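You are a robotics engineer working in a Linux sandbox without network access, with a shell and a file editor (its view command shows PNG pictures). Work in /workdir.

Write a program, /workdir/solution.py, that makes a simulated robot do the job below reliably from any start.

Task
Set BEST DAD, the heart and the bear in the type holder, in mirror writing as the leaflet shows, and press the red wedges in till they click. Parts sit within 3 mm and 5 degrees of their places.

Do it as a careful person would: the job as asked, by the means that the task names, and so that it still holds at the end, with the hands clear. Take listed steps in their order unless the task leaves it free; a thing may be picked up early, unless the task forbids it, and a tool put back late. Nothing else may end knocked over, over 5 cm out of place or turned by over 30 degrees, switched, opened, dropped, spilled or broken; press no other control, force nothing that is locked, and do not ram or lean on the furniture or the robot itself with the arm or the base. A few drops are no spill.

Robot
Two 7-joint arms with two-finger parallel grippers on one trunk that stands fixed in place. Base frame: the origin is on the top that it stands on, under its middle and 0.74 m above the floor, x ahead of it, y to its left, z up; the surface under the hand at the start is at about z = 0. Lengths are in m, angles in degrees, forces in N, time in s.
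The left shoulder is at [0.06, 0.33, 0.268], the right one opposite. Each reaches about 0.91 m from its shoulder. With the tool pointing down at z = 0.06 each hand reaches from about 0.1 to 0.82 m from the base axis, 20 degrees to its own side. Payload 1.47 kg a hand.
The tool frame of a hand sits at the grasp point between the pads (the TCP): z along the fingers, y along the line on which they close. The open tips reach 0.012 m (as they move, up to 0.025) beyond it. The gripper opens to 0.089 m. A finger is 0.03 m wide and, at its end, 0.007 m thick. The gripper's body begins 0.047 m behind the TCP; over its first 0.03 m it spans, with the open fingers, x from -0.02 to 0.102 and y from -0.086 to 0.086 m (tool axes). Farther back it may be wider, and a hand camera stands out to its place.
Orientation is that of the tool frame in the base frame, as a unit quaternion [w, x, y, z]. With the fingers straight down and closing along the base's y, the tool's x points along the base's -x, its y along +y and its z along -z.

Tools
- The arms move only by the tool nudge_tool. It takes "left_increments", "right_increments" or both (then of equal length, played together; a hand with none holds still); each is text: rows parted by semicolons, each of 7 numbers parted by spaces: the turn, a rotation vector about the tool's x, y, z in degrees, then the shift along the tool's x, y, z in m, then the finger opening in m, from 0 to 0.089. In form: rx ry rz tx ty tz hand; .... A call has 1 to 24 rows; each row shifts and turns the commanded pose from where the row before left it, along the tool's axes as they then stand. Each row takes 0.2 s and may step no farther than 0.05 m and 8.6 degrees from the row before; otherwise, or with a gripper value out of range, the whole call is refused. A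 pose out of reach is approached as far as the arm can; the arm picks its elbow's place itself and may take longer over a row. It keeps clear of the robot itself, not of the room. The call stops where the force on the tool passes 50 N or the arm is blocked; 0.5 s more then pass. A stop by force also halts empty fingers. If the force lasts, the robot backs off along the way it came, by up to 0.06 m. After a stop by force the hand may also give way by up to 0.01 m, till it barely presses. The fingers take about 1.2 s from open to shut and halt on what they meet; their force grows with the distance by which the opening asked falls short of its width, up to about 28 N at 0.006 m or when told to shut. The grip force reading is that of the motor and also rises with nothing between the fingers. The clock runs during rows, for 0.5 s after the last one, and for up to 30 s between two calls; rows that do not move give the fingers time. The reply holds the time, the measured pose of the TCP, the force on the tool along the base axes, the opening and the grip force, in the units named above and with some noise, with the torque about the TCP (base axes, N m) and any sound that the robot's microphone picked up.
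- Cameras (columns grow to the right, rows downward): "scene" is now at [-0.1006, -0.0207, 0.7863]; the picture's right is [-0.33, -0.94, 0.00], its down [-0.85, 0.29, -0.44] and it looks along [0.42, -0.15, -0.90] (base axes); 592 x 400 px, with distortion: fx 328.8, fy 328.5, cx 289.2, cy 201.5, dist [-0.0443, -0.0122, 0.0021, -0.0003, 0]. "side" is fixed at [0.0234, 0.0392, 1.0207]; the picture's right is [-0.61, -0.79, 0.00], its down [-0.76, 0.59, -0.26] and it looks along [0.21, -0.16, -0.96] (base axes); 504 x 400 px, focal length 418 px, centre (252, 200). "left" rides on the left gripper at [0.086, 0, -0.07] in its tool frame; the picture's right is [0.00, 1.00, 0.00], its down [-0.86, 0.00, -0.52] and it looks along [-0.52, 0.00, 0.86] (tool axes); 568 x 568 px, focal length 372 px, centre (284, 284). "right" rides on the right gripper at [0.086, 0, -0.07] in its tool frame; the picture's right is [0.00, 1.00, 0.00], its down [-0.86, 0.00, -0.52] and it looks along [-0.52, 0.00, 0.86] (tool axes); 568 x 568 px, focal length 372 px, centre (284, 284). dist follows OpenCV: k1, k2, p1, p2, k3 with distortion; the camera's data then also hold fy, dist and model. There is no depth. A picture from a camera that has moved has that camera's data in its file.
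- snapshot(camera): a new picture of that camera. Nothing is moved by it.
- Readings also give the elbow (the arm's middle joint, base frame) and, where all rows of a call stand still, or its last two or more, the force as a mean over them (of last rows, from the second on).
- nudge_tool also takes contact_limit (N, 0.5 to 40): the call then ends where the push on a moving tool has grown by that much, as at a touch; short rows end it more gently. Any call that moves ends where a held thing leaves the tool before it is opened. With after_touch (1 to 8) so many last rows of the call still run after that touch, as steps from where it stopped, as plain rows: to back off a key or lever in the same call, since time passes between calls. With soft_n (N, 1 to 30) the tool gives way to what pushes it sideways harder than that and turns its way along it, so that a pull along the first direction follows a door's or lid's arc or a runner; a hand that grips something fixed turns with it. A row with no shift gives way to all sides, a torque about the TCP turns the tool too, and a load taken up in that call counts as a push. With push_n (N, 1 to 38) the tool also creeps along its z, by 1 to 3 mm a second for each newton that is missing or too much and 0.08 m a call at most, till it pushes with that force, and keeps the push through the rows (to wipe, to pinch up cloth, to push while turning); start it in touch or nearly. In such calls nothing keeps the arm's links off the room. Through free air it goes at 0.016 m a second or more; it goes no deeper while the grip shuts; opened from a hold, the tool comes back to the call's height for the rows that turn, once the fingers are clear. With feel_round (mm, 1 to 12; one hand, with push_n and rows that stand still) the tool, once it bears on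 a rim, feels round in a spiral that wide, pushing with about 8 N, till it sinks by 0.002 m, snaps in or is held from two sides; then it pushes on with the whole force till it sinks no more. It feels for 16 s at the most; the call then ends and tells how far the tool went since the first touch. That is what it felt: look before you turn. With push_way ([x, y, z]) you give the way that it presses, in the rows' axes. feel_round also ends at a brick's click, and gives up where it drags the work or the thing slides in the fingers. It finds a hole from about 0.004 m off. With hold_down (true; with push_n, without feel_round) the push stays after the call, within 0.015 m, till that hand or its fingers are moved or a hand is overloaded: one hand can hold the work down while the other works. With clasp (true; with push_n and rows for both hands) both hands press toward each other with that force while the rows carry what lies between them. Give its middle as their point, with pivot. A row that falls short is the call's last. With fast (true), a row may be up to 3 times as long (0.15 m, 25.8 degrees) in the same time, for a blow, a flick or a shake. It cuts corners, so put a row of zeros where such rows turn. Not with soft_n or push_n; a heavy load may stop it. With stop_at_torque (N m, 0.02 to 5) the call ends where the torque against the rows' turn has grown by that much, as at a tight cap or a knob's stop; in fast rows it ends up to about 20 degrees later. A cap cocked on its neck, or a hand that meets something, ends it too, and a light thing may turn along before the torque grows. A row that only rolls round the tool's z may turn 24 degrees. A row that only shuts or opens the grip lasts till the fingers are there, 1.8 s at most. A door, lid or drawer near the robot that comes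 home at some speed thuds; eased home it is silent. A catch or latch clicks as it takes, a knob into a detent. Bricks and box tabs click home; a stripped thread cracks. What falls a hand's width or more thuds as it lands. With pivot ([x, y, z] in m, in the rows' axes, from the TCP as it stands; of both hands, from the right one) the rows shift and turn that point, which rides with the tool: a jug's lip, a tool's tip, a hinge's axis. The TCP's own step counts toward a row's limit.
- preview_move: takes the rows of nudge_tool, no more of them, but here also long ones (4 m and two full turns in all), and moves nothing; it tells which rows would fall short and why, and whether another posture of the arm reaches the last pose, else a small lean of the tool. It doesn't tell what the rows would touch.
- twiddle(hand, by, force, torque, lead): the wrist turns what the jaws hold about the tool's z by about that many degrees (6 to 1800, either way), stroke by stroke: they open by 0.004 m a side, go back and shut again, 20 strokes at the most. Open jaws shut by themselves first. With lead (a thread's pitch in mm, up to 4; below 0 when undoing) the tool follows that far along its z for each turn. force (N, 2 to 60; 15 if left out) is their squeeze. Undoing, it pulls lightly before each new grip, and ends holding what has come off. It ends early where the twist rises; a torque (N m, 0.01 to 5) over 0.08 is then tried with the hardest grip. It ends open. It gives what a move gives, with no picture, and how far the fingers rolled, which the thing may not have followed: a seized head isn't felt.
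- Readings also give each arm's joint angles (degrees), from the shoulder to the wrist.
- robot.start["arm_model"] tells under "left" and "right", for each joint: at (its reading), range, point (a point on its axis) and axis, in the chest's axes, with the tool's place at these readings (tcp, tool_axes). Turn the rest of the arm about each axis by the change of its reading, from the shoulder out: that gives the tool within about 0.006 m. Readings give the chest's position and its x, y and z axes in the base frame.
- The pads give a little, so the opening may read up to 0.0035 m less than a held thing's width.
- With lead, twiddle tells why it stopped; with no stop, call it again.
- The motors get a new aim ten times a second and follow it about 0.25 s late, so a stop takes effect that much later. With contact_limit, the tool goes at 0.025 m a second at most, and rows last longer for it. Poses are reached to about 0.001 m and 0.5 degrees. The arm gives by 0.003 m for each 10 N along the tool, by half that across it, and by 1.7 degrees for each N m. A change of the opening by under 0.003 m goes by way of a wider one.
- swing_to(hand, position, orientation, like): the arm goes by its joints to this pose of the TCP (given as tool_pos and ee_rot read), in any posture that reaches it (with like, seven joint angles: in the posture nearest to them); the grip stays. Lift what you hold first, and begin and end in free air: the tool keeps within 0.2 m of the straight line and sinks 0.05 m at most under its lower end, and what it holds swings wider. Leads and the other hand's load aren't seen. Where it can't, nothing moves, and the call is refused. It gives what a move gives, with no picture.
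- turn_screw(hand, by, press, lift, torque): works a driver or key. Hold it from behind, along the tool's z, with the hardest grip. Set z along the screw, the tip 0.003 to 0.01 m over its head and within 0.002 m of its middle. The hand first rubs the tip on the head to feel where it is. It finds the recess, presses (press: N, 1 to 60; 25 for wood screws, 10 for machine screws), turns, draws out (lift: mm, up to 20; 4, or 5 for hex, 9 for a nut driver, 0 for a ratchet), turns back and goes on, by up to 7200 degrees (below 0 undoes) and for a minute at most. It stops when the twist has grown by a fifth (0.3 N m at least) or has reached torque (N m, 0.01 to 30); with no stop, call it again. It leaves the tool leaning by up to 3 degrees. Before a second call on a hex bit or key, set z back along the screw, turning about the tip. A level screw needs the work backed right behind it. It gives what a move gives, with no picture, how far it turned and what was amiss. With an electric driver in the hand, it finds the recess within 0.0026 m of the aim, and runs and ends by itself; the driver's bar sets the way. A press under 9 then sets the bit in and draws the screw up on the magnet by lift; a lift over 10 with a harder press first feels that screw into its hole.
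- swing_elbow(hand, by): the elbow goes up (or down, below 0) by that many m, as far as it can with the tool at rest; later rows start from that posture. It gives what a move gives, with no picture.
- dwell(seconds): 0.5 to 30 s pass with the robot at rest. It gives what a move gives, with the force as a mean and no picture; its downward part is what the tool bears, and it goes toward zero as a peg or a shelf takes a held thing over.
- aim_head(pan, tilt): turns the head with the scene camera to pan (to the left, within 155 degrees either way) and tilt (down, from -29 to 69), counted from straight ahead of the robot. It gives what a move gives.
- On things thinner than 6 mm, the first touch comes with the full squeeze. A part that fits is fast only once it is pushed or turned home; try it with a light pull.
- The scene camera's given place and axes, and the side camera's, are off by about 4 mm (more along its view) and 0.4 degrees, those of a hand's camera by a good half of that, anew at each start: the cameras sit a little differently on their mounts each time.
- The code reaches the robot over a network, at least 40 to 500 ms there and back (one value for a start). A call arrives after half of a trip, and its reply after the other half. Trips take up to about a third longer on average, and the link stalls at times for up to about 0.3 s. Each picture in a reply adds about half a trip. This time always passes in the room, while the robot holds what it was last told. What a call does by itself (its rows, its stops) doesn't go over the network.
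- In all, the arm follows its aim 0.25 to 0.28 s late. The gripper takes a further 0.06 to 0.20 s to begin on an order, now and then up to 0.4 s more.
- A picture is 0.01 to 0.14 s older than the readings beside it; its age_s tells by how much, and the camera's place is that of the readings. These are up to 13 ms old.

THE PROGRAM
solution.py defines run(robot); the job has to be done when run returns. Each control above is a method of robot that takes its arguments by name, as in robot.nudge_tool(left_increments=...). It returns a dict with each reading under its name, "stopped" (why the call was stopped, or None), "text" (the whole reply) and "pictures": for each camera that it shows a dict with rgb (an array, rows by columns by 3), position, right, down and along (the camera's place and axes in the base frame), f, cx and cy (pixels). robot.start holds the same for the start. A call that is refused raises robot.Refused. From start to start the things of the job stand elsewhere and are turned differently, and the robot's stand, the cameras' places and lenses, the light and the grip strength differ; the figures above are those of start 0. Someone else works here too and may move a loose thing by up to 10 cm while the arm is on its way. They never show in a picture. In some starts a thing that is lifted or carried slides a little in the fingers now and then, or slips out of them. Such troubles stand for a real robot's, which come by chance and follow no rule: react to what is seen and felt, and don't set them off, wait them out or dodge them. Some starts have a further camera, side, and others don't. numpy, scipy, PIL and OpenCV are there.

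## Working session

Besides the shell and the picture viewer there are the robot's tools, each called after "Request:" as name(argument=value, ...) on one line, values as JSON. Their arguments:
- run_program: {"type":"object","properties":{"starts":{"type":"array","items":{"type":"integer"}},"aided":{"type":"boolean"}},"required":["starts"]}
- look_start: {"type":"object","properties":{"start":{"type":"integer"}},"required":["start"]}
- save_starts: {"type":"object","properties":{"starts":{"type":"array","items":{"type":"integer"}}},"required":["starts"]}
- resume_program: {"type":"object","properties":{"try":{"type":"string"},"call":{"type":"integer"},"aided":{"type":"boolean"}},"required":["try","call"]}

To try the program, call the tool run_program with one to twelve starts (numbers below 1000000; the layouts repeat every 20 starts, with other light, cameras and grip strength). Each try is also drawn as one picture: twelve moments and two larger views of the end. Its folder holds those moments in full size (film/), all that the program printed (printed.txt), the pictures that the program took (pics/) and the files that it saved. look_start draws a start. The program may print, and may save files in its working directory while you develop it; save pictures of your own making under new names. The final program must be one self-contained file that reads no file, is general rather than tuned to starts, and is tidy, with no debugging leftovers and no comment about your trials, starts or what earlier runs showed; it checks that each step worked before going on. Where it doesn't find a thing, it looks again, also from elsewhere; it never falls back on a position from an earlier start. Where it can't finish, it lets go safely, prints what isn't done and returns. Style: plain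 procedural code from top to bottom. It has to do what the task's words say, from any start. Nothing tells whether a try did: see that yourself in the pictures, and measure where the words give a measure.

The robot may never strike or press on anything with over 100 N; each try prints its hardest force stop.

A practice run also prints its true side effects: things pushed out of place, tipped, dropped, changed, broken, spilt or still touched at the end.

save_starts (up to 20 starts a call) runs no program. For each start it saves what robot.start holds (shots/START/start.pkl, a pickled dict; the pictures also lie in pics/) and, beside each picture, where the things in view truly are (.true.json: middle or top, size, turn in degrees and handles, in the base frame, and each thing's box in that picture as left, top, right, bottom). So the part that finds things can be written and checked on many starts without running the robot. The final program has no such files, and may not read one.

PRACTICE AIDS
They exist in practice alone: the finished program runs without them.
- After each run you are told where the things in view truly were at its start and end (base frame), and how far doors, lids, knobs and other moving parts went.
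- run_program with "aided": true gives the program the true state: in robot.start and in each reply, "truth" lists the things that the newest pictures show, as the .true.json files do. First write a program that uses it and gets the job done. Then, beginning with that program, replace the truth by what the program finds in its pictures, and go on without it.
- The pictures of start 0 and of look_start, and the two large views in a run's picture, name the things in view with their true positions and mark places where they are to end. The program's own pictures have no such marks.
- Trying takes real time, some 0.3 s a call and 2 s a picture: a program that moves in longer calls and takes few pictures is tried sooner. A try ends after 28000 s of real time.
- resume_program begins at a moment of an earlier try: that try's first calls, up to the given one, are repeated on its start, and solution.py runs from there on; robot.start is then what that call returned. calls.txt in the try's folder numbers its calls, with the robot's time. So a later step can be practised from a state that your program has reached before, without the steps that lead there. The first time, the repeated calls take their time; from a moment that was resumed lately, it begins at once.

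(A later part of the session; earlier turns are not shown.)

```bash
cd /workdir && ls && wc -l src/*.py && cat build.sh && cat src/a_motion.py src/b_models.py
```

```text
__pycache__
build.sh
cal.pkl
dev.py
devlog.py
glyphs.json
lg.sh
lib.py
pics
probe.sh
runs
shots
solution.py
src
start0
v
vis.py
  139 src/a_motion.py
  119 src/b_models.py
  142 src/c_vision.py
  229 src/d_search.py
  242 src/e_move.py
  173 src/f_plan.py
  419 src/g_job.py
 1463 total
#!/bin/bash
# build.sh [final]: concatenates src/*.py into solution.py (with logging unless 'final')
cd /workdir; cat src/[a-g]_*.py > solution.py; [ "$1" = final ] || cat devlog.py >> solution.py; python -m py_compile solution.py && wc -l solution.py
from functools import lru_cache
from itertools import dropwhile, islice

import cv2
import numpy as np
from numpy.lib.stride_tricks import sliding_window_view
from scipy.spatial.transform import Rotation

SIDES = {"left": 1, "right": -1}
SHOULDER = np.array([0.06, 0.33])
FINGERS_DOWN = np.diag([-1.0, 1.0, -1.0])
WIDE_OPEN = 0.089
FINGER_HALF_WIDTH = 0.015
BOARD_SIZE = np.array([0.49, 0.21, 0.009])
HOLDER_SIZE = np.array([0.186, 0.084, 0.0157])
HOLDER_TOP = BOARD_SIZE[2] + HOLDER_SIZE[2]
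SLOT_DEPTH = 0.011
LEAFLET_SIZE = np.array([0.42, 0.193, 0.265])
LEAFLET_LEAN = np.radians(27)


# ---------------------------------------------------------------- poses

def turn(axis, degrees):
    return Rotation.from_euler(axis, degrees, degrees=True).as_matrix()


def make_pose(place, axes=np.eye(3)):
    pose = np.eye(4)
    pose[:3, :3], pose[:3, 3] = axes, place
    return pose


def inverse(pose):
    return make_pose(-pose[:3, 3] @ pose[:3, :3], pose[:3, :3].T)


def transform(pose, points):
    return np.asarray(points) @ pose[:3, :3].T + pose[:3, 3]


def nudged(pose, step):
    """The pose after a shift (m) and a turn (rad) along its own axes."""
    return pose @ make_pose(step[:3], Rotation.from_rotvec(step[3:]).as_matrix())


def shifted(pose, shift):
    return make_pose(pose[:3, 3] + shift, pose[:3, :3])


def difference(first, second):
    """Distance (m) and angle (degrees) between two poses."""
    cosine = (np.trace(first[:3, :3].T @ second[:3, :3]) - 1) / 2
    return np.linalg.norm(first[:3, 3] - second[:3, 3]), np.degrees(np.arccos(np.clip(cosine, -1, 1)))


def heading(pose):
    return np.degrees(np.arctan2(pose[1, 0], pose[0, 0]))


def levelled(pose, height):
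    return make_pose([*pose[:2, 3], height], turn("z", heading(pose)))


def tool_pose(place, yaw, pitch=0.0, roll=0.0):
    return make_pose(place, turn("z", yaw) @ FINGERS_DOWN @ turn("y", pitch) @ turn("x", roll))


def tool_angles(pose):
    yaw, pitch, roll = Rotation.from_matrix(pose[:3, :3] @ FINGERS_DOWN).as_euler("ZYX", degrees=True)
    return np.array([yaw, pitch, -roll])


def wrapped(degrees):
    return (degrees + 180) % 360 - 180


# ---------------------------------------------------------------- the hand and what is in its way

def tip_reach(width):
    """How far the finger tips stand beyond the TCP at this opening."""
    return np.interp(width, [0, 0.015, 0.022, 0.03, 0.04, 0.06, 0.075, 0.089],
                     [0.0245, 0.0253, 0.0253, 0.025, 0.0241, 0.0211, 0.0175, 0.0122])


def finger_boxes(width):
    """Plate, back, knuckle and link of each finger as (low corner, high corner) in the tool frame."""
    tip, inner = tip_reach(width), width / 2
    shapes = [(FINGER_HALF_WIDTH, inner, inner + 0.007, tip - 0.039, tip),
              (0.010, inner + 0.007, inner + 0.012, tip - 0.039, tip - 0.006),
              (0.013, inner + 0.002, inner + 0.021, tip - 0.058, tip - 0.036),
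              (0.013, inner + 0.002, 0.058 + 0.32 * width, -0.075, tip - 0.055)]
    return [(np.array([-x, min(s * y0, s * y1), z0]), np.array([x, max(s * y0, s * y1), z1]))
            for x, y0, y1, z0, z1 in shapes for s in (-1, 1)]


def box_points(low, high, spacing):
    """Points on the surface of a box."""
    counts = np.ceil((high - low) / spacing).astype(int) + 1
    index = np.indices(counts).reshape(3, -1).T
    outside = ((index == 0) | (index == counts - 1)).any(1)
    return low + index[outside] / (counts - 1) * (high - low)


@lru_cache(maxsize=None)
def hand_points(width, spacing=0.0025):
    """Points all over the fingers, the gripper's body and its camera, in the tool frame."""
    fingers = [box_points(low, high, spacing if high[2] > -0.005 else 0.013) for low, high in finger_boxes(width)]
    body = [((-0.027, -0.052, -0.09), (0.027, 0.052, -0.047)), ((-0.037, -0.052, -0.16), (0.037, 0.052, -0.09)),
            ((0.068, -0.014, -0.098), (0.104, 0.014, -0.062)), ((0.037, -0.006, -0.125), (0.075, 0.006, -0.085))]
    return np.vstack(fingers + [box_points(np.array(low), np.array(high), 0.018) for low, high in body])


def box_distance(points, pose, size):
    """Least distance of the points from a box; below 0 where one lies inside."""
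    beyond = np.abs(pose[:3, :3].T @ (np.atleast_2d(points) - pose[:3, 3]).T) - size[:, None] / 2
    return min(beyond.max(0).min(), 0.0) or np.sqrt((np.maximum(beyond, 0) ** 2).sum(0).min())


def room_clearance(job, points):
    """Least distance of the points from the arms' columns, the head's stand and the leaflet."""
    x, y, z = points[:, 0], np.abs(points[:, 1]), points[:, 2]
    column, stand = np.hypot(x - SHOULDER[0], y - SHOULDER[1]), np.hypot(x, y)
    gaps = [column - 0.054, np.maximum(column - 0.062, z - 0.015), stand - 0.024, np.maximum(stand - 0.051, z - 0.07),
            np.maximum.reduce([x - 0.07, y - 0.028, 0.07 - z, z - 0.11])]
    if job["leaflet"] is not None:
        x, y, z = transform(inverse(job["leaflet"]), points).T
        front = z * np.sin(LEAFLET_LEAN) - y * np.cos(LEAFLET_LEAN)
        beside, above, behind = np.abs(x) - LEAFLET_SIZE[0] / 2, z - LEAFLET_SIZE[2], y - LEAFLET_SIZE[1]
        gaps.append(np.maximum.reduce([front, beside, above, behind]) - 0.005)
    return np.min(gaps)


def hand_clearance(job, pose, points):
    """The same for a hand at this pose, with its wrist, and with its camera kept off the wide shoulders."""
    x, y, z = transform(pose, CAMERA_MOUNT[:3, 3])
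    camera = max(np.hypot(x - SHOULDER[0], abs(y) - SHOULDER[1]) - 0.125, 0.16 - z)
    wrist = room_clearance(job, transform(pose, [[0, 0, -0.2], [0, 0, -0.25], [0, 0, -0.3]])) - 0.046
    return min(room_clearance(job, transform(pose, points)), wrist, camera)


# ---------------------------------------------------------------- edge models

CAMERA_MOUNT = make_pose([0.086, 0, -0.07], turn("y", -31.15) @ turn("z", 90))
CHANCE = 0.25
HOLDER_OPENINGS = [
    "-1,9.5 85,9.5 85,32.5 -1,32.5",
    "-14,-32.5 85,-32.5 85,-9.5 -14,-9.5",
    "-66,-26.5 -24.9,-26.5 -24.9,26.5 -66,26.5 -66,11.5 -84.5,11.5 -84.5,-11.5 -66,-11.5"]
WIDTHS = {"B": 18, "E": 16, "S": 15, "T": 17, "D": 19, "A": 21, "heart": 20, "bear": 40, "wedge": 18}
SIZES = {kind: np.array([width, 52 if kind == "bear" else 22, 20 if kind == "wedge" else 21.4]) / 1000
         for kind, width in WIDTHS.items()}
RELIEF = 0.0014
RESTS = [np.eye(3), turn("x", 90), turn("x", -90), turn("y", 90), turn("y", -90), turn("x", 180)]
GLYPHS = {
    "B": [
        "-5.3,-7.9 -3.5,-8.7 -2,-8.9 5.3,-8.9 7.1,-8.5 7.2,-7.9 5.6,-7 5.2,-3.4 5.4,6.1 6.3,7.6 7.2,8.1 7.2,8.9 "
        "-0.8,9.1 -3.1,8.8 -5.3,7.8 -6.2,5.1 -6,3.3 -5.1,1.2 -5.5,0.2 -6.9,-1.6 -7.4,-3.8 -6.9,-6.2",
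        "1.3,1.5 -1,1.7 -2.2,3 -2.4,5.2 -1.6,6.8 0,7.4 1.4,7",
        "-1,-7.4 -2.7,-6.3 -3.7,-4.2 -3.6,-2.6 -2.3,-0.8 -0.7,-0.2 1.1,-0.3 1.5,-1.1 1.7,-3.6 1.5,-6.8 0.4,-7.4"],
    "E": [
        "-6.2,-8.9 -1,-9.1 6.3,-8.8 6.2,-8.3 4.8,-7.5 4.6,-4.8 4.8,7.1 5.2,7.6 6.4,8.1 6.3,8.7 -3.1,8.9 -5.5,8.6 "
        "-5.7,5.2 -5.3,4.5 -4.6,4.7 -4.1,6.7 -3.4,7.3 -0.2,7.4 0.9,6.9 1.2,5 1,1.3 0.6,1 -2,1 -2.7,2.5 -3.5,2.8 "
        "-3.8,-1.8 -3.6,-2.5 -2.9,-2.6 -1.9,-0.9 0.8,-0.9 1.1,-1.8 1.1,-6.9 0.7,-7.4 -3.9,-7.5 -4.9,-7 -5.5,-4.6 "
        "-6.3,-4.2 -6.6,-7.3"],
    "S": [
        "5.6,-8.3 6.2,-6.8 6.1,-4.5 5.6,-3.6 4.8,-3.9 4,-6.4 2.9,-7.2 1,-7.6 -1.6,-7.2 -2.4,-6.3 -2.8,-5.3 "
        "-2.6,-3.8 -1.9,-3 -0.2,-1.9 3.6,-0.2 5.3,1.5 6.1,3.5 5.9,5.4 5.4,6.4 3.5,8 1.3,8.7 -2.4,8.7 -4.5,8.2 "
        "-4.7,4.7 -4.3,4.3 -3.8,4.3 -3.4,4.7 -2.6,6.8 -0.6,7.5 2.1,7 2.8,6.3 3,5.4 2.2,3.8 0.6,2.8 -2.9,1.5 "
        "-4.4,0.5 -5.4,-1 -6.1,-3.9 -5.2,-6.5 -3.7,-8 -1.4,-8.9 2.6,-9"],
    "T": [
        "3.6,-9.1 3.8,-8.8 3.6,-8.3 2.2,-7.6 1.7,-6.9 2,5.9 2.7,7.1 3.6,7.3 5.1,7.1 5.6,6.5 6,4.2 6.9,3.8 7.1,4.2 "
        "7,8.3 6.7,8.6 3.4,8.8 -6.8,8.7 -7,5.4 -6.7,4 -5.9,4.3 -5.7,6.5 -5.2,7.1 -2.5,7.4 -1.8,6.8 -1.9,-6.7 "
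        "-2.3,-7.7 -4,-8.2 -4.1,-8.9 0.6,-9.3"],
    "D": [
        "-5.3,-7.4 -3,-8.6 -0.7,-9 7.7,-8.8 7.6,-8.1 6.3,-7.6 5.9,-7.1 5.8,2.7 6,7.2 6.3,7.6 7.7,8 7.7,8.7 0.9,9 "
        "-1.6,8.8 -4.3,8 -6,6.7 -6.9,5.4 -7.6,3.8 -8,1.7 -8.1,-1.4 -7.3,-4.7",
        "-0.4,-7.4 -2.3,-6.8 -3.4,-5.2 -4,-2.6 -4.1,0.7 -3.7,3.4 -2.9,5.5 -1.1,7 1,7.3 1.9,6.6 2,-5.4 1.5,-6.9"],
    "A": [
        "8.8,-9 9,-8.4 7.5,-6.8 2.1,8.6 1.4,9.1 -1.4,9.1 -7.3,-6.6 -8.6,-7.9 -8.9,-8.7 -7.2,-9 -1.7,-8.9 -1.6,-8.4 "
        "-2.5,-7.6 -2.7,-7.1 -2.4,-5.1 -1.8,-3.7 -1.2,-3.4 3.7,-3.2 4.3,-3.4 4.9,-4.1 5.6,-6.5 5.3,-7.2 4.2,-8 "
        "4.2,-8.8 4.9,-9.1",
        "3.5,-1.5 -1,-1.5 1.2,4.3"],
    "heart": [
        "-0.4,-7.1 0.1,-7.1 1.1,-5.5 6.2,-0.9 7.8,1.3 8.1,2.8 7.9,4.8 6.9,6.2 5.4,7.3 2.6,7.2 0,5.9 -2.6,7.3 "
        "-4.6,7.4 -5.8,7 -7.3,6 -8.2,4.4 -8.4,2.7 -7.4,0.3 -2.1,-5"],
    "bear": [
        "11.2,-23.1 13.9,-20.8 14.5,-18.2 13.1,-15.6 10,-13.5 10.5,-9.5 14.6,-8 16.5,-6 16.9,-4.2 16,-2 14.4,-0.5 "
        "12.8,0.1 9.3,0.4 8.4,0.1 6.8,2 9.3,4.8 10.7,7.5 11.1,10.5 10.4,13.8 12.4,17.3 12,19.3 10.9,20.9 8.7,21.8 "
        "6.8,21.6 4.1,19.3 -0.2,19.9 -4.1,19.5 -6.7,21.7 -9.7,21.7 -11.9,19.9 -12.4,17.4 -10.5,14.3 -11,11.3 "
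        "-10.8,8.2 -9.3,5.4 -6.8,2.2 -8.7,-0.2 -11.4,0.2 -14.2,-0.4 -16.6,-3.2 -16.6,-5.5 -15.7,-7.1 -14.3,-8.2 "
        "-11.2,-9.1 -10.6,-10.7 -11.9,-13.9 -14.6,-17.1 -14.8,-18.7 -14.3,-20.4 -12.4,-22.6 -10,-23.3 -8.4,-23.4 "
        "-6,-22.6 -3.3,-20.3 -0.1,-20.8 3.1,-20.4 6.8,-23.2 9.5,-23.5"],
    "wedge": [f"-7,{y - 1} 7,{y - 1} 7,{y + 1} -7,{y + 1}" for y in (-6, 0, 6)]}


def outline(text):
    return np.array([pair.split(",") for pair in text.split()], float) / 1000


def edge_rows(points, along, face, side, weight=1.0, relief=0.0, printed=False, dark_inside=False):
    values = {"along": along, "face": face, "side": side}
    flags = {"weight": weight, "relief": relief, "printed": printed, "dark_inside": dark_inside}
    return {"points": points, **{key: np.broadcast_to(value, points.shape) for key, value in values.items()},
            **{key: np.full(len(points), value) for key, value in flags.items()}}


def joined(pieces):
    return {key: np.concatenate([piece[key] for piece in pieces]) for key in pieces[0]}


def box_edges(size, spacing):
    pieces, unit = [], np.eye(3)
    for axis in range(3):
        count = max(int(size[axis] / spacing), 2)
        line = ((np.arange(count) + 0.5) / count - 0.5)[:, None] * (size[axis] - 0.001) * unit[axis]
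        for face in (unit[axis - 1], -unit[axis - 1]):
            for side in (unit[axis - 2], -unit[axis - 2]):
                pieces.append(edge_rows(line + (face + side) * size / 2, unit[axis], face, side))
    return pieces


def outline_edges(corners, plane, spacing, **flags):
    """Points along a closed outline, which runs anticlockwise round its inside, in the x-y plane of a pose."""
    closed = np.vstack([corners, corners[:1]])
    run = np.concatenate([[0], np.cumsum(np.linalg.norm(np.diff(closed, axis=0), axis=1))])
    at = np.arange(spacing / 2, run[-1], spacing)
    flat = np.stack([np.interp(at, run, closed[:, 0]), np.interp(at, run, closed[:, 1]), 0 * at], 1)
    along = np.pad(np.diff(closed, axis=0)[np.searchsorted(run, at) - 1], ((0, 0), (0, 1)))
    along = along / np.linalg.norm(along, axis=1, keepdims=True) @ plane[:3, :3].T
    return edge_rows(transform(plane, flat), along, plane[:3, 2], np.cross(along, plane[:3, 2]), printed=True, **flags)


def holder_model():
    """The edges of the holder's top; its frame lies in the middle of that face, x to the right and y ahead."""
    rim = HOLDER_SIZE[:2] / 2 * [[-1, -1], [1, -1], [1, 1], [-1, 1]]
    return joined([outline_edges(corners, np.eye(4), 0.003) for corners in [rim] + [outline(t) for t in HOLDER_OPENINGS]])


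def face_only(model):
    return {key: values[model["points"][:, 2] > 0.004] for key, values in model.items()}


def part_model(kind, spacing):
    """The edges of a block and of its raised face; its frame lies in its middle, x to the right and z up."""
    relief = RELIEF / 3 if kind == "wedge" else RELIEF
    face = make_pose([0, 0, SIZES[kind][2] / 2 + relief - 0.0002])
    stretch = 2 if kind == "bear" else 1
    model = joined(box_edges(SIZES[kind] - 0.0003, stretch * spacing) + [
        outline_edges(outline(text), face, 0.75 * stretch * spacing, relief=relief, dark_inside=kind != "wedge")
        for text in GLYPHS[kind]])
    return {**model, "weight": model["weight"] * stretch ** 0.5}


HOLDER_MODEL = holder_model()
BOARD_MODEL = joined(box_edges(BOARD_SIZE, 0.01))
FINE_MODELS = {kind: part_model(kind, 0.0012) for kind in SIZES}
COARSE_MODELS = {kind: part_model(kind, 0.0025) for kind in SIZES}
```

```bash
cd /workdir && cat src/e_move.py src/f_plan.py
```

```text
# ---------------------------------------------------------------- moving a hand

TRAVEL_HEIGHT = 0.047
CEILING = 0.29  # the highest TCP at which the wrist stays well under the wall shelf
UPPER_ARM, FOREARM = np.hypot(0.293, 0.0525), np.hypot(0.3425, 0.0775)


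def command(job, name, **arguments):
    job["reply"] = getattr(job["robot"], name)(**arguments)
    job["clicks"] += any(word in str(job["reply"].get("heard")) for word in ("snap", "click"))
    return job["reply"]


def measured_pose(job, hand):
    w, x, y, z = job["reply"][hand["side"] + "_ee_rot"]
    return make_pose(job["reply"][hand["side"] + "_tool_pos"], Rotation.from_quat([x, y, z, w]).as_matrix())


def between(start, end, pace):
    """Poses after start up to end, at most pace and 8 degrees apart, with shorter steps at both ends."""
    angles, shift = tool_angles(start), end[:3, 3] - start[:3, 3]
    change = wrapped(tool_angles(end) - angles)
    count = int(np.ceil(max(np.linalg.norm(shift) / pace, np.abs(change).sum() / 8) - 1e-3))
    steps = np.array([0.4] + [1.0] * count + [0.4]) if count else np.ones(1)
    return [tool_pose(start[:3, 3] + share * shift, *(angles + share * change)) for share in steps.cumsum() / steps.sum()]


def increments(hand, poses):
    rows = []
    for before, after in zip(poses, poses[1:]):
        step = inverse(before) @ after
        rows.append([*Rotation.from_matrix(step[:3, :3]).as_rotvec(degrees=True), *step[:3, 3], hand["width"]])
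    return {hand["side"] + "_increments": "; ".join(" ".join(f"{value:.6f}" for value in row) for row in rows)}


def rebase(job, hand, planned):
    """Go on from where the hand really is; a slight difference in its turn is only noise, and is left out."""
    pose = measured_pose(job, hand)
    hand["aim"] = pose if difference(pose, planned)[1] > 0.7 else make_pose(pose[:3, 3], planned[:3, :3])


def move(job, hand, poses, pace=0.045, rest=0, **options):
    """Move through the poses and stay for rest rows; tells whether nothing stopped the hand."""
    steps = [hand["aim"]]
    for pose in poses:
        steps += between(steps[-1], pose, pace)
    steps += steps[-1:] * rest
    hand["parked"] = False
    for first in range(0, len(steps) - 1, 24):
        reply = command(job, "nudge_tool", **increments(hand, steps[first:first + 25]), **options)
        if reply["stopped"] or "out of reach" in reply["text"] or "push_n" in options:
            rebase(job, hand, steps[-1])
            return False
    hand["aim"] = steps[-1]
    return True


def settle(job, hand, tolerance):
    """Correct till the readings bear the aim out, after a move that ended at rest."""
    pose = hand["aim"]
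    for _ in range(3):
        real = measured_pose(job, hand)
        if np.linalg.norm((real - pose)[:3, 3] * [1, 1, 0.4]) < tolerance and difference(real, pose)[1] < 0.7:
            break
        rebase(job, hand, pose)
        if not move(job, hand, [pose], pace=0.02, rest=2):
            return False
    return True


def set_opening(job, hand, width):
    hand["width"] = width
    move(job, hand, [], rest=2)


def outer_points(width, load):
    points = hand_points(width, 0.013)
    if load is None:
        return points
    half = SIZES[load["kind"]] / 2
    return np.vstack([points, transform(load["pose"], box_points(-half, half, 0.03))])


def raised(pose, points):
    """The pose lifted, if need be, till the points pass over everything that lies on the table."""
    return shifted(pose, [0, 0, max(TRAVEL_HEIGHT - transform(pose, points)[:, 2].min(), 0)])


def plain_posture(hand, pose):
    """The joint angles that reach the pose with the elbow straight up; the fifth is given without its sign."""
    sign, axis = SIDES[hand["side"]], pose[:3, 2]
    flange = transform(pose, [0, 0, -0.247]) - [*hand["shoulder"], 0.268]
    forearm = flange * [1, 1, 0]
    for _ in range(4):
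        outward = forearm - forearm @ axis * axis
        wrist = flange - 0.076 * outward / np.linalg.norm(outward)
        bearing, level, span = np.arctan2(wrist[1], wrist[0]), np.hypot(*wrist[:2]), np.linalg.norm(wrist)
        cosine = (UPPER_ARM ** 2 + span ** 2 - FOREARM ** 2) / (2 * UPPER_ARM * span)
        rise = np.arctan2(wrist[2], level) + np.arccos(min(max(cosine, -1), 1))
        slope = np.arctan2(wrist[2] - UPPER_ARM * np.sin(rise), level - UPPER_ARM * np.cos(rise)) - 0.2225
        forearm = np.array([np.cos(bearing) * np.cos(slope), np.sin(bearing) * np.cos(slope), np.sin(slope)])
    x, y, z = forearm @ pose[:3, :3]
    twist = np.arccos(np.clip((z * forearm[2] - axis[2]) / (np.hypot(x, y) * np.cos(slope)), -1, 1))
    return np.degrees([-sign * bearing, np.pi / 2 - 0.1773 - rise, 0, rise + 0.1773 - slope, twist,
                       np.arctan2(np.hypot(x, y), z), sign * np.arctan2(y, x)])


def posture_fits(hand, pose):
    """Whether the plain posture keeps clear of the joints' stops and of the stretched wrist."""
    *_, elbow, twist, bend, roll = plain_posture(hand, pose)
    return 50 < elbow < 178 and twist < 115 and bend > 15 and abs(roll) < 162


def routes(job, hand, start, end, points):
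    """Free ways between two poses, as lists of poses: straight if possible, else turning at a place on the way."""
    first, last = raised(start, points), raised(end, points)
    angles = tool_angles(first)
    short = wrapped(tool_angles(last) - angles)
    grid = [np.array([x, y]) for x in (0.2, 0.27, 0.34, 0.41) for y in np.arange(-0.35, 0.36, 0.1)]
    stops = sorted(grid + [first[:2, 3], last[:2, 3]],
                   key=lambda stop: np.linalg.norm(stop - first[:2, 3]) + np.linalg.norm(stop - last[:2, 3]))
    margin = min(0.015, *(hand_clearance(job, pose, points) - 0.001 for pose in (start, first, last)))
    for stop in [None] + stops[:20]:
        begin, finish = (pose[:3, 3] if stop is None else np.append(stop, pose[2, 3]) for pose in (first, last))
        for change in (short, short - [np.copysign(360, short[0]), 0, 0]):
            shares = np.linspace(0, 1, int(np.abs(change).max() / 120) + 2)
            way = [first] + [raised(tool_pose(begin + share * (finish - begin), *(angles + share * change)), points)
                             for share in shares] + [last]
            way = [pose for pose, before in zip(way, [start] + way) if not np.allclose(pose, before, atol=1e-5)]
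            steps = (pose for before, after in zip([start] + way, way) for pose in between(before, after, 0.03))
            if all(posture_fits(hand, pose) and hand_clearance(job, pose, points) > margin
                   for pose in dropwhile(lambda pose: not posture_fits(hand, pose), steps)):
                yield way


def reachable(job, hand, poses):
    return "every row is in reach" in job["robot"].preview_move(**increments(hand, [hand["aim"]] + poses))["text"]


def find_route(job, hand, end, width, load, before=()):
    """A way to above the end pose that the arm can follow, and on down to it, after going through the poses before."""
    start = before[-1] if before else hand["aim"]
    if not posture_fits(hand, end):
        return None
    for way in islice(routes(job, hand, start, end, outer_points(width, load)), 3):
        if reachable(job, hand, [*before, *way, end]):
            return way
    return None


def travel(job, hand, end, width):
    """Go to the pose, or to above it where it is low, with this finger opening."""
    way = find_route(job, hand, end, width, hand["load"])
    if way is None:
        return False
    hand["width"] = width
    return move(job, hand, way, rest=3)


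def lift(job, hand):
    return move(job, hand, [raised(hand["aim"], outer_points(hand["width"], hand["load"]))], pace=0.02)


def station(job, hand, pose):
    """The place in free air nearest to the pose where this arm has room to change its posture."""
    ring = np.array([[0.14 * np.cos(angle), 0.14 * np.sin(angle), 0] for angle in np.arange(12) * np.pi / 6])
    other_shoulder = hand["shoulder"] * [1, -1]
    height = CEILING if job["leaflet"] is None else np.clip(pose[2, 3], 0.16, CEILING)
    places = [np.array([x, y, height]) for x in np.arange(0.21, 0.34, 0.04) for y in np.arange(-0.56, 0.57, 0.04)]
    return next(place for place in sorted(places, key=lambda place: np.linalg.norm(place - pose[:3, 3]))
                if 0.28 < np.linalg.norm(place[:2] - hand["shoulder"]) < 0.6
                and np.linalg.norm(place[:2] - other_shoulder) > 0.3 and room_clearance(job, place + ring) > 0)


def bearing_of(hand, place):
    return np.degrees(np.arctan2(place[1] - hand["shoulder"][1], place[0] - hand["shoulder"][0]))


def swing(job, hand, yaw):
    """Change to the plain posture on the spot, with the fingers down and as near this yaw as the wrist allows."""
    place = hand["aim"][:3, 3]
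    middle = bearing_of(hand, place) + 180
    pose = tool_pose(place, middle + np.clip(wrapped(yaw - middle), -145, 145))
    x, y, z, w = Rotation.from_matrix(pose[:3, :3]).as_quat().tolist()
    try:
        command(job, "swing_to", hand=hand["side"], position=place.tolist(), orientation=[w, x, y, z],
                like=plain_posture(hand, pose).tolist())
    except job["robot"].Refused:
        return
    command(job, "dwell", seconds=0.5)
    rebase(job, hand, pose)


def unwind(job, hand, yaw):
    """Rise, go straight to the nearest station and take the plain posture there."""
    place = station(job, hand, hand["aim"])
    move(job, hand, [shifted(hand["aim"], [0, 0, max(0.16 - hand["aim"][2, 3], 0)]),
                     make_pose(place, hand["aim"][:3, :3])], rest=1)
    if hand["aim"][2, 3] < 0.14:
        raise RuntimeError(f"the {hand['side']} arm can't rise")
    swing(job, hand, yaw)


def fly(job, hand, end, width=WIDE_OPEN):
    """Travel with an empty hand; as rows let the elbow wander, take the plain posture again near the end."""
    joints = np.array(job["reply"][hand["side"] + "_joint angles"])
    distance, angle = difference(hand["aim"], end)
    plain = np.abs(joints - plain_posture(hand, hand["aim"]))[[0, 2, 3, 5, 6]].max() < 25
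    if plain and distance < 0.2 and angle < 100 and travel(job, hand, end, width):
        return True
    place, yaw = station(job, hand, end), tool_angles(end)[0]
    for _ in range(2):
        roll = wrapped(tool_angles(hand["aim"])[0] - bearing_of(hand, hand["aim"][:3, 3]) - 180)
        if travel(job, hand, tool_pose(place, bearing_of(hand, place) + 180 + np.clip(roll, -130, 130)), width):
            swing(job, hand, yaw)
            break
        unwind(job, hand, yaw)
    return travel(job, hand, end, width)


def park(job, hand):
    sign = SIDES[hand["side"]]
    if not (hand["parked"] or fly(job, hand, tool_pose([0.29, 0.56 * sign, CEILING], 120 * sign))):
        raise RuntimeError(f"the {hand['side']} arm is blocked")
    hand["parked"] = True


def take_turn(job, hand):
    """Only one hand works at a time; the other one waits at its side."""
    for other in job["hands"].values():
        if other is not hand:
            park(job, other)


def look(job, hand):
    """A picture from the camera of a hand at rest, placed by that hand's readings."""
    side = hand["side"]
    picture = job["robot"].snapshot(camera=side)["pictures"][side]
    picture = {**picture, "position": transform(measured_pose(job, hand), CAMERA_MOUNT[:3, 3])}
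    return {**make_view(picture, hand["mount"], job["reply"][side + "_width"]), "side": side}


# ---------------------------------------------------------------- the places in the holder

POCKETS = [(-0.001, 0.085, 0.021, ["B", "E", "S", "T", "wedge"]),
           (-0.014, 0.085, -0.021, ["D", "A", "D", "heart", "wedge"]),
           (-0.066, -0.0249, 0.0, ["bear"]),
           (-0.0845, -0.065, 0.0, ["wedge"])]


def list_seats():
    """Mirror writing runs from the right end of a row to the left; the wedges come last."""
    seats = []
    for left, right, ahead, kinds in POCKETS:
        for kind in kinds:
            width, _, height = SIZES[kind]
            right -= width + 0.0001
            seats.append({"kind": kind, "pose": make_pose([right + width / 2, ahead, height / 2 - SLOT_DEPTH]),
                          "gap": min((right - left) / 2, 0.003), "filled": False, "clicked": False})
    return sorted(seats, key=lambda seat: seat["kind"] == "wedge")


def seated_parts(job):
    return [{"kind": seat["kind"], "pose": job["holder"] @ seat["pose"]} for seat in job["seats"] if seat["filled"]]


# ---------------------------------------------------------------- choosing grips

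SQUARE_TURNS = Rotation.create_group("O").as_matrix().round()
FINGER_SETBACK = 0.0025


def obstacles(job, part):
    """Boxes round everything on the table but this part."""
    parts = [other for other in job["parts"] if other is not part] + seated_parts(job)
    foot = levelled(job["holder"], BOARD_SIZE[2])
    return [(job["board"], BOARD_SIZE), (foot, HOLDER_SIZE * [1, 1, 2]), (foot, HOLDER_SIZE + [0.016, 0.016, 0.0])] + [
        (other["pose"], SIZES[other["kind"]] + [0, 0, 2 * RELIEF]) for other in parts]


def clearance(job, tool, width, part):
    """How far the hand stays from everything but the part; the leaflet and the columns count 3 mm nearer."""
    points = transform(tool, hand_points(round(width, 3)))
    low = points[points[:, 2] < max(points[:, 2].min() + 0.001, 0.046)]
    middle = low.mean(0)
    extent = np.linalg.norm(low - middle, axis=1).max() + 0.01
    gaps = [box_distance(low, pose, size) for pose, size in obstacles(job, part)
            if np.linalg.norm(pose[:3, 3] - middle) < extent + np.linalg.norm(size) / 2]
    return min(hand_clearance(job, tool, hand_points(round(width, 3))) - 0.003, low[:, 2].min(), *gaps)


def finger_ends(half, upright, turns):
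    """Where the finger tips may end on a box with these half sizes, as (aside, height, pitch, pitch after, merit).

    Without turns they come from above, also set off to one side or leaning; with turns they cut across one edge so far
    that they stay clear of the table both before and after a quarter turn.
    """
    def tip_line(pitch):
        return FINGER_HALF_WIDTH * np.cos(np.radians(pitch)), FINGER_HALF_WIDTH * abs(np.sin(np.radians(pitch)))

    def across_edge(pitch):
        return np.sign(pitch) * (0.003 + tip_line(pitch)[0] - half[0]), 0.003 + tip_line(pitch)[1] - half[2], pitch

    if turns is not None:
        return [(*across_edge(pitch), pitch - 90 * np.sign(pitch), 0.0) for pitch in turns]
    deep = 0.013 - half[2] if upright else half[2] - 0.009
    flush = FINGER_HALF_WIDTH + FINGER_SETBACK - min(half[0], 0.012)
    straight = [(aside, height, 0, 0, deep - height - 0.1 * abs(aside)) for height in (deep, half[2] - 0.0055)
                for aside in (0, flush, -flush, flush + 0.004, -flush - 0.004)]
    leaning = [(-np.sign(pitch) * tip_line(pitch)[0], deep + tip_line(pitch)[1], pitch, pitch, merit)
               for pitch, merit in ((28, -0.006), (-28, -0.008))]
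    return straight + leaning + [(*across_edge(pitch), pitch, -0.012) for pitch in (42, 58)]


def grips(job, hand, part, turning):
    """Free grips on the part, best first; if turning, such that a quarter turn brings its face up."""
    found = []
    for axes in sorted(SQUARE_TURNS, key=lambda axes: -part["pose"][2, :3] @ axes[:, 2])[:4]:
        half = SIZES[part["kind"]] @ np.abs(axes) / 2
        turns = [pitch for pitch in (60, -30) if axes[2, 0] == np.sign(pitch) or axes[2, 2] < 0] if turning else None
        for aside, height, pitch, pitch_after, merit in finger_ends(half, face_up(part), turns):
            tips = part["pose"] @ make_pose([0, 0, 0], axes) @ tool_pose([aside, 0, height], 0, pitch)
            tool = nudged(tips, [0, 0, -tip_reach(2 * half[1]), 0, 0, 0])
            load = {"kind": part["kind"], "pose": inverse(tool) @ part["pose"], "span": 2 * half[1]}
            merit -= abs(wrapped(tool_angles(tool)[0] - tool_angles(hand["aim"])[0])) * 5e-6
            if not posture_fits(hand, tool) or clearance(job, tool, load["span"], part) < 0.0015:
                continue
            for play in (0.006, 0.0035):
                width = load["span"] + 2 * play
                room = clearance(job, tool, width, part)
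                if room > 0.0015:
                    found.append({"tool": tool, "width": width, "load": load, "pitch_after": pitch_after,
                                  "merit": merit + min(room, 0.005) + 0.5 * play})
                if room > 0.004:
                    break
    return sorted(found, key=lambda grip: -grip["merit"])


def entry_pose(job, seat, load, depth=0.0):
    """The tool pose that holds the load in its seat, at the seat's gap from the right-hand neighbour."""
    return nudged(job["holder"] @ seat["pose"], [-seat["gap"], 0, -depth, 0, 0, 0]) @ inverse(load["pose"])


def seat_clearance(job, seat, load, part):
    tool = job["holder"] @ seat["pose"] @ inverse(load["pose"])
    return min(clearance(job, tool, width, part) for width in (load["span"], load["span"] + 0.007))


def setting_grips(job, hand, part, seat):
    """Grips with which the part can go straight into its seat, the fingers lying along the row."""
    for grip in grips(job, hand, part, False):
        for spin in (0, 180) if part["kind"] == "wedge" else (0,):
            load = {**grip["load"], "pose": grip["load"]["pose"] @ make_pose([0, 0, 0], turn("z", spin))}
            if (abs(load["pose"][1, 1]) > 0.9 and grip["pitch_after"] < 30 and posture_fits(hand, entry_pose(job, seat, load))
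                    and seat_clearance(job, seat, load, part) > 0.0005):
                yield {**grip, "load": load}


def free_spots(job, hand, part):
    """Level places in easy reach where the part would have most room round it."""
    radius = np.linalg.norm(SIZES[part["kind"]][:2]) / 2
    spots = []
    for right in np.arange(-0.33, 0.331, 0.022):
        for ahead in np.arange(-0.2, 0.11, 0.022):
            beyond = (np.abs([right, ahead]) - BOARD_SIZE[:2] / 2).max()
            spot = np.append(transform(job["board"], [right, ahead, 0])[:2], BOARD_SIZE[2] * (beyond < 0))
            room = min(room_clearance(job, spot[None]) - 0.03,
                       *(box_distance(spot, pose, size) for pose, size in obstacles(job, part)[1:]))
            if not -radius - 0.006 < beyond < radius + 0.02 and room > radius + 0.008:
                stretch = abs(np.linalg.norm(spot[:2] - hand["shoulder"]) - 0.42)
                cost = 0.05 * np.linalg.norm(spot - part["pose"][:3, 3]) + 0.5 * max(stretch - 0.1, 0) + 0.1 * abs(right)
                spots.append((cost - min(room, 0.07), spot))
    chosen = []
    for _, spot in sorted(spots, key=lambda entry: entry[0]):
        if all(np.linalg.norm(spot - other) > 0.04 for other in chosen):
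            chosen.append(spot)
    return chosen[:6]


def landings(job, hand, part, grip):
    """Tool poses that put the gripped part down flat on a free spot."""
    for spot in free_spots(job, hand, part):
        for change in sorted(range(-150, 181, 30), key=abs):
            tool = tool_pose(spot, tool_angles(grip["tool"])[0] + change, grip["pitch_after"])
            lying = tool @ grip["load"]["pose"]
            tool = shifted(tool, spot - lying[:3, 3] + [0, 0, half_height(part["kind"], lying[:3, :3])])
            if posture_fits(hand, tool) and clearance(job, tool, grip["width"], part) > 0.0025:
                yield tool


def feasible(job, hand, grip, end):
    """Whether the arm can go to the grip and carry the part on to the end pose."""
    way = find_route(job, hand, grip["tool"], grip["width"], None)
    return way is not None and find_route(job, hand, end, grip["load"]["span"], grip["load"], way + [grip["tool"]]) is not None


def would_serve(job, hand, part, pose, seat):
    """Whether the next step could be done with the part lying at this pose."""
    moved = {**part, "pose": pose}
    then = {**job, "parts": [moved if other is part else other for other in job["parts"]]}
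    return any(setting_grips(then, hand, moved, seat) if face_up(moved) else grips(then, hand, moved, True))


def plan_shift(job, hand, part, turning, seat=None):
    """A grip and a landing that turn the part over by a quarter, or else just bring it to a better place."""
    within_reach = (grip for grip in grips(job, hand, part, turning)[:10] if find_route(job, hand, grip["tool"], grip["width"], None) is not None)
    for grip in islice(within_reach, 3):
        useful = (tool for tool in islice(landings(job, hand, part, grip), 30)
                  if seat is None or would_serve(job, hand, part, tool @ grip["load"]["pose"], seat))
        for tool in islice(useful, 6):
            if feasible(job, hand, grip, tool):
                return grip, tool
    return None
```

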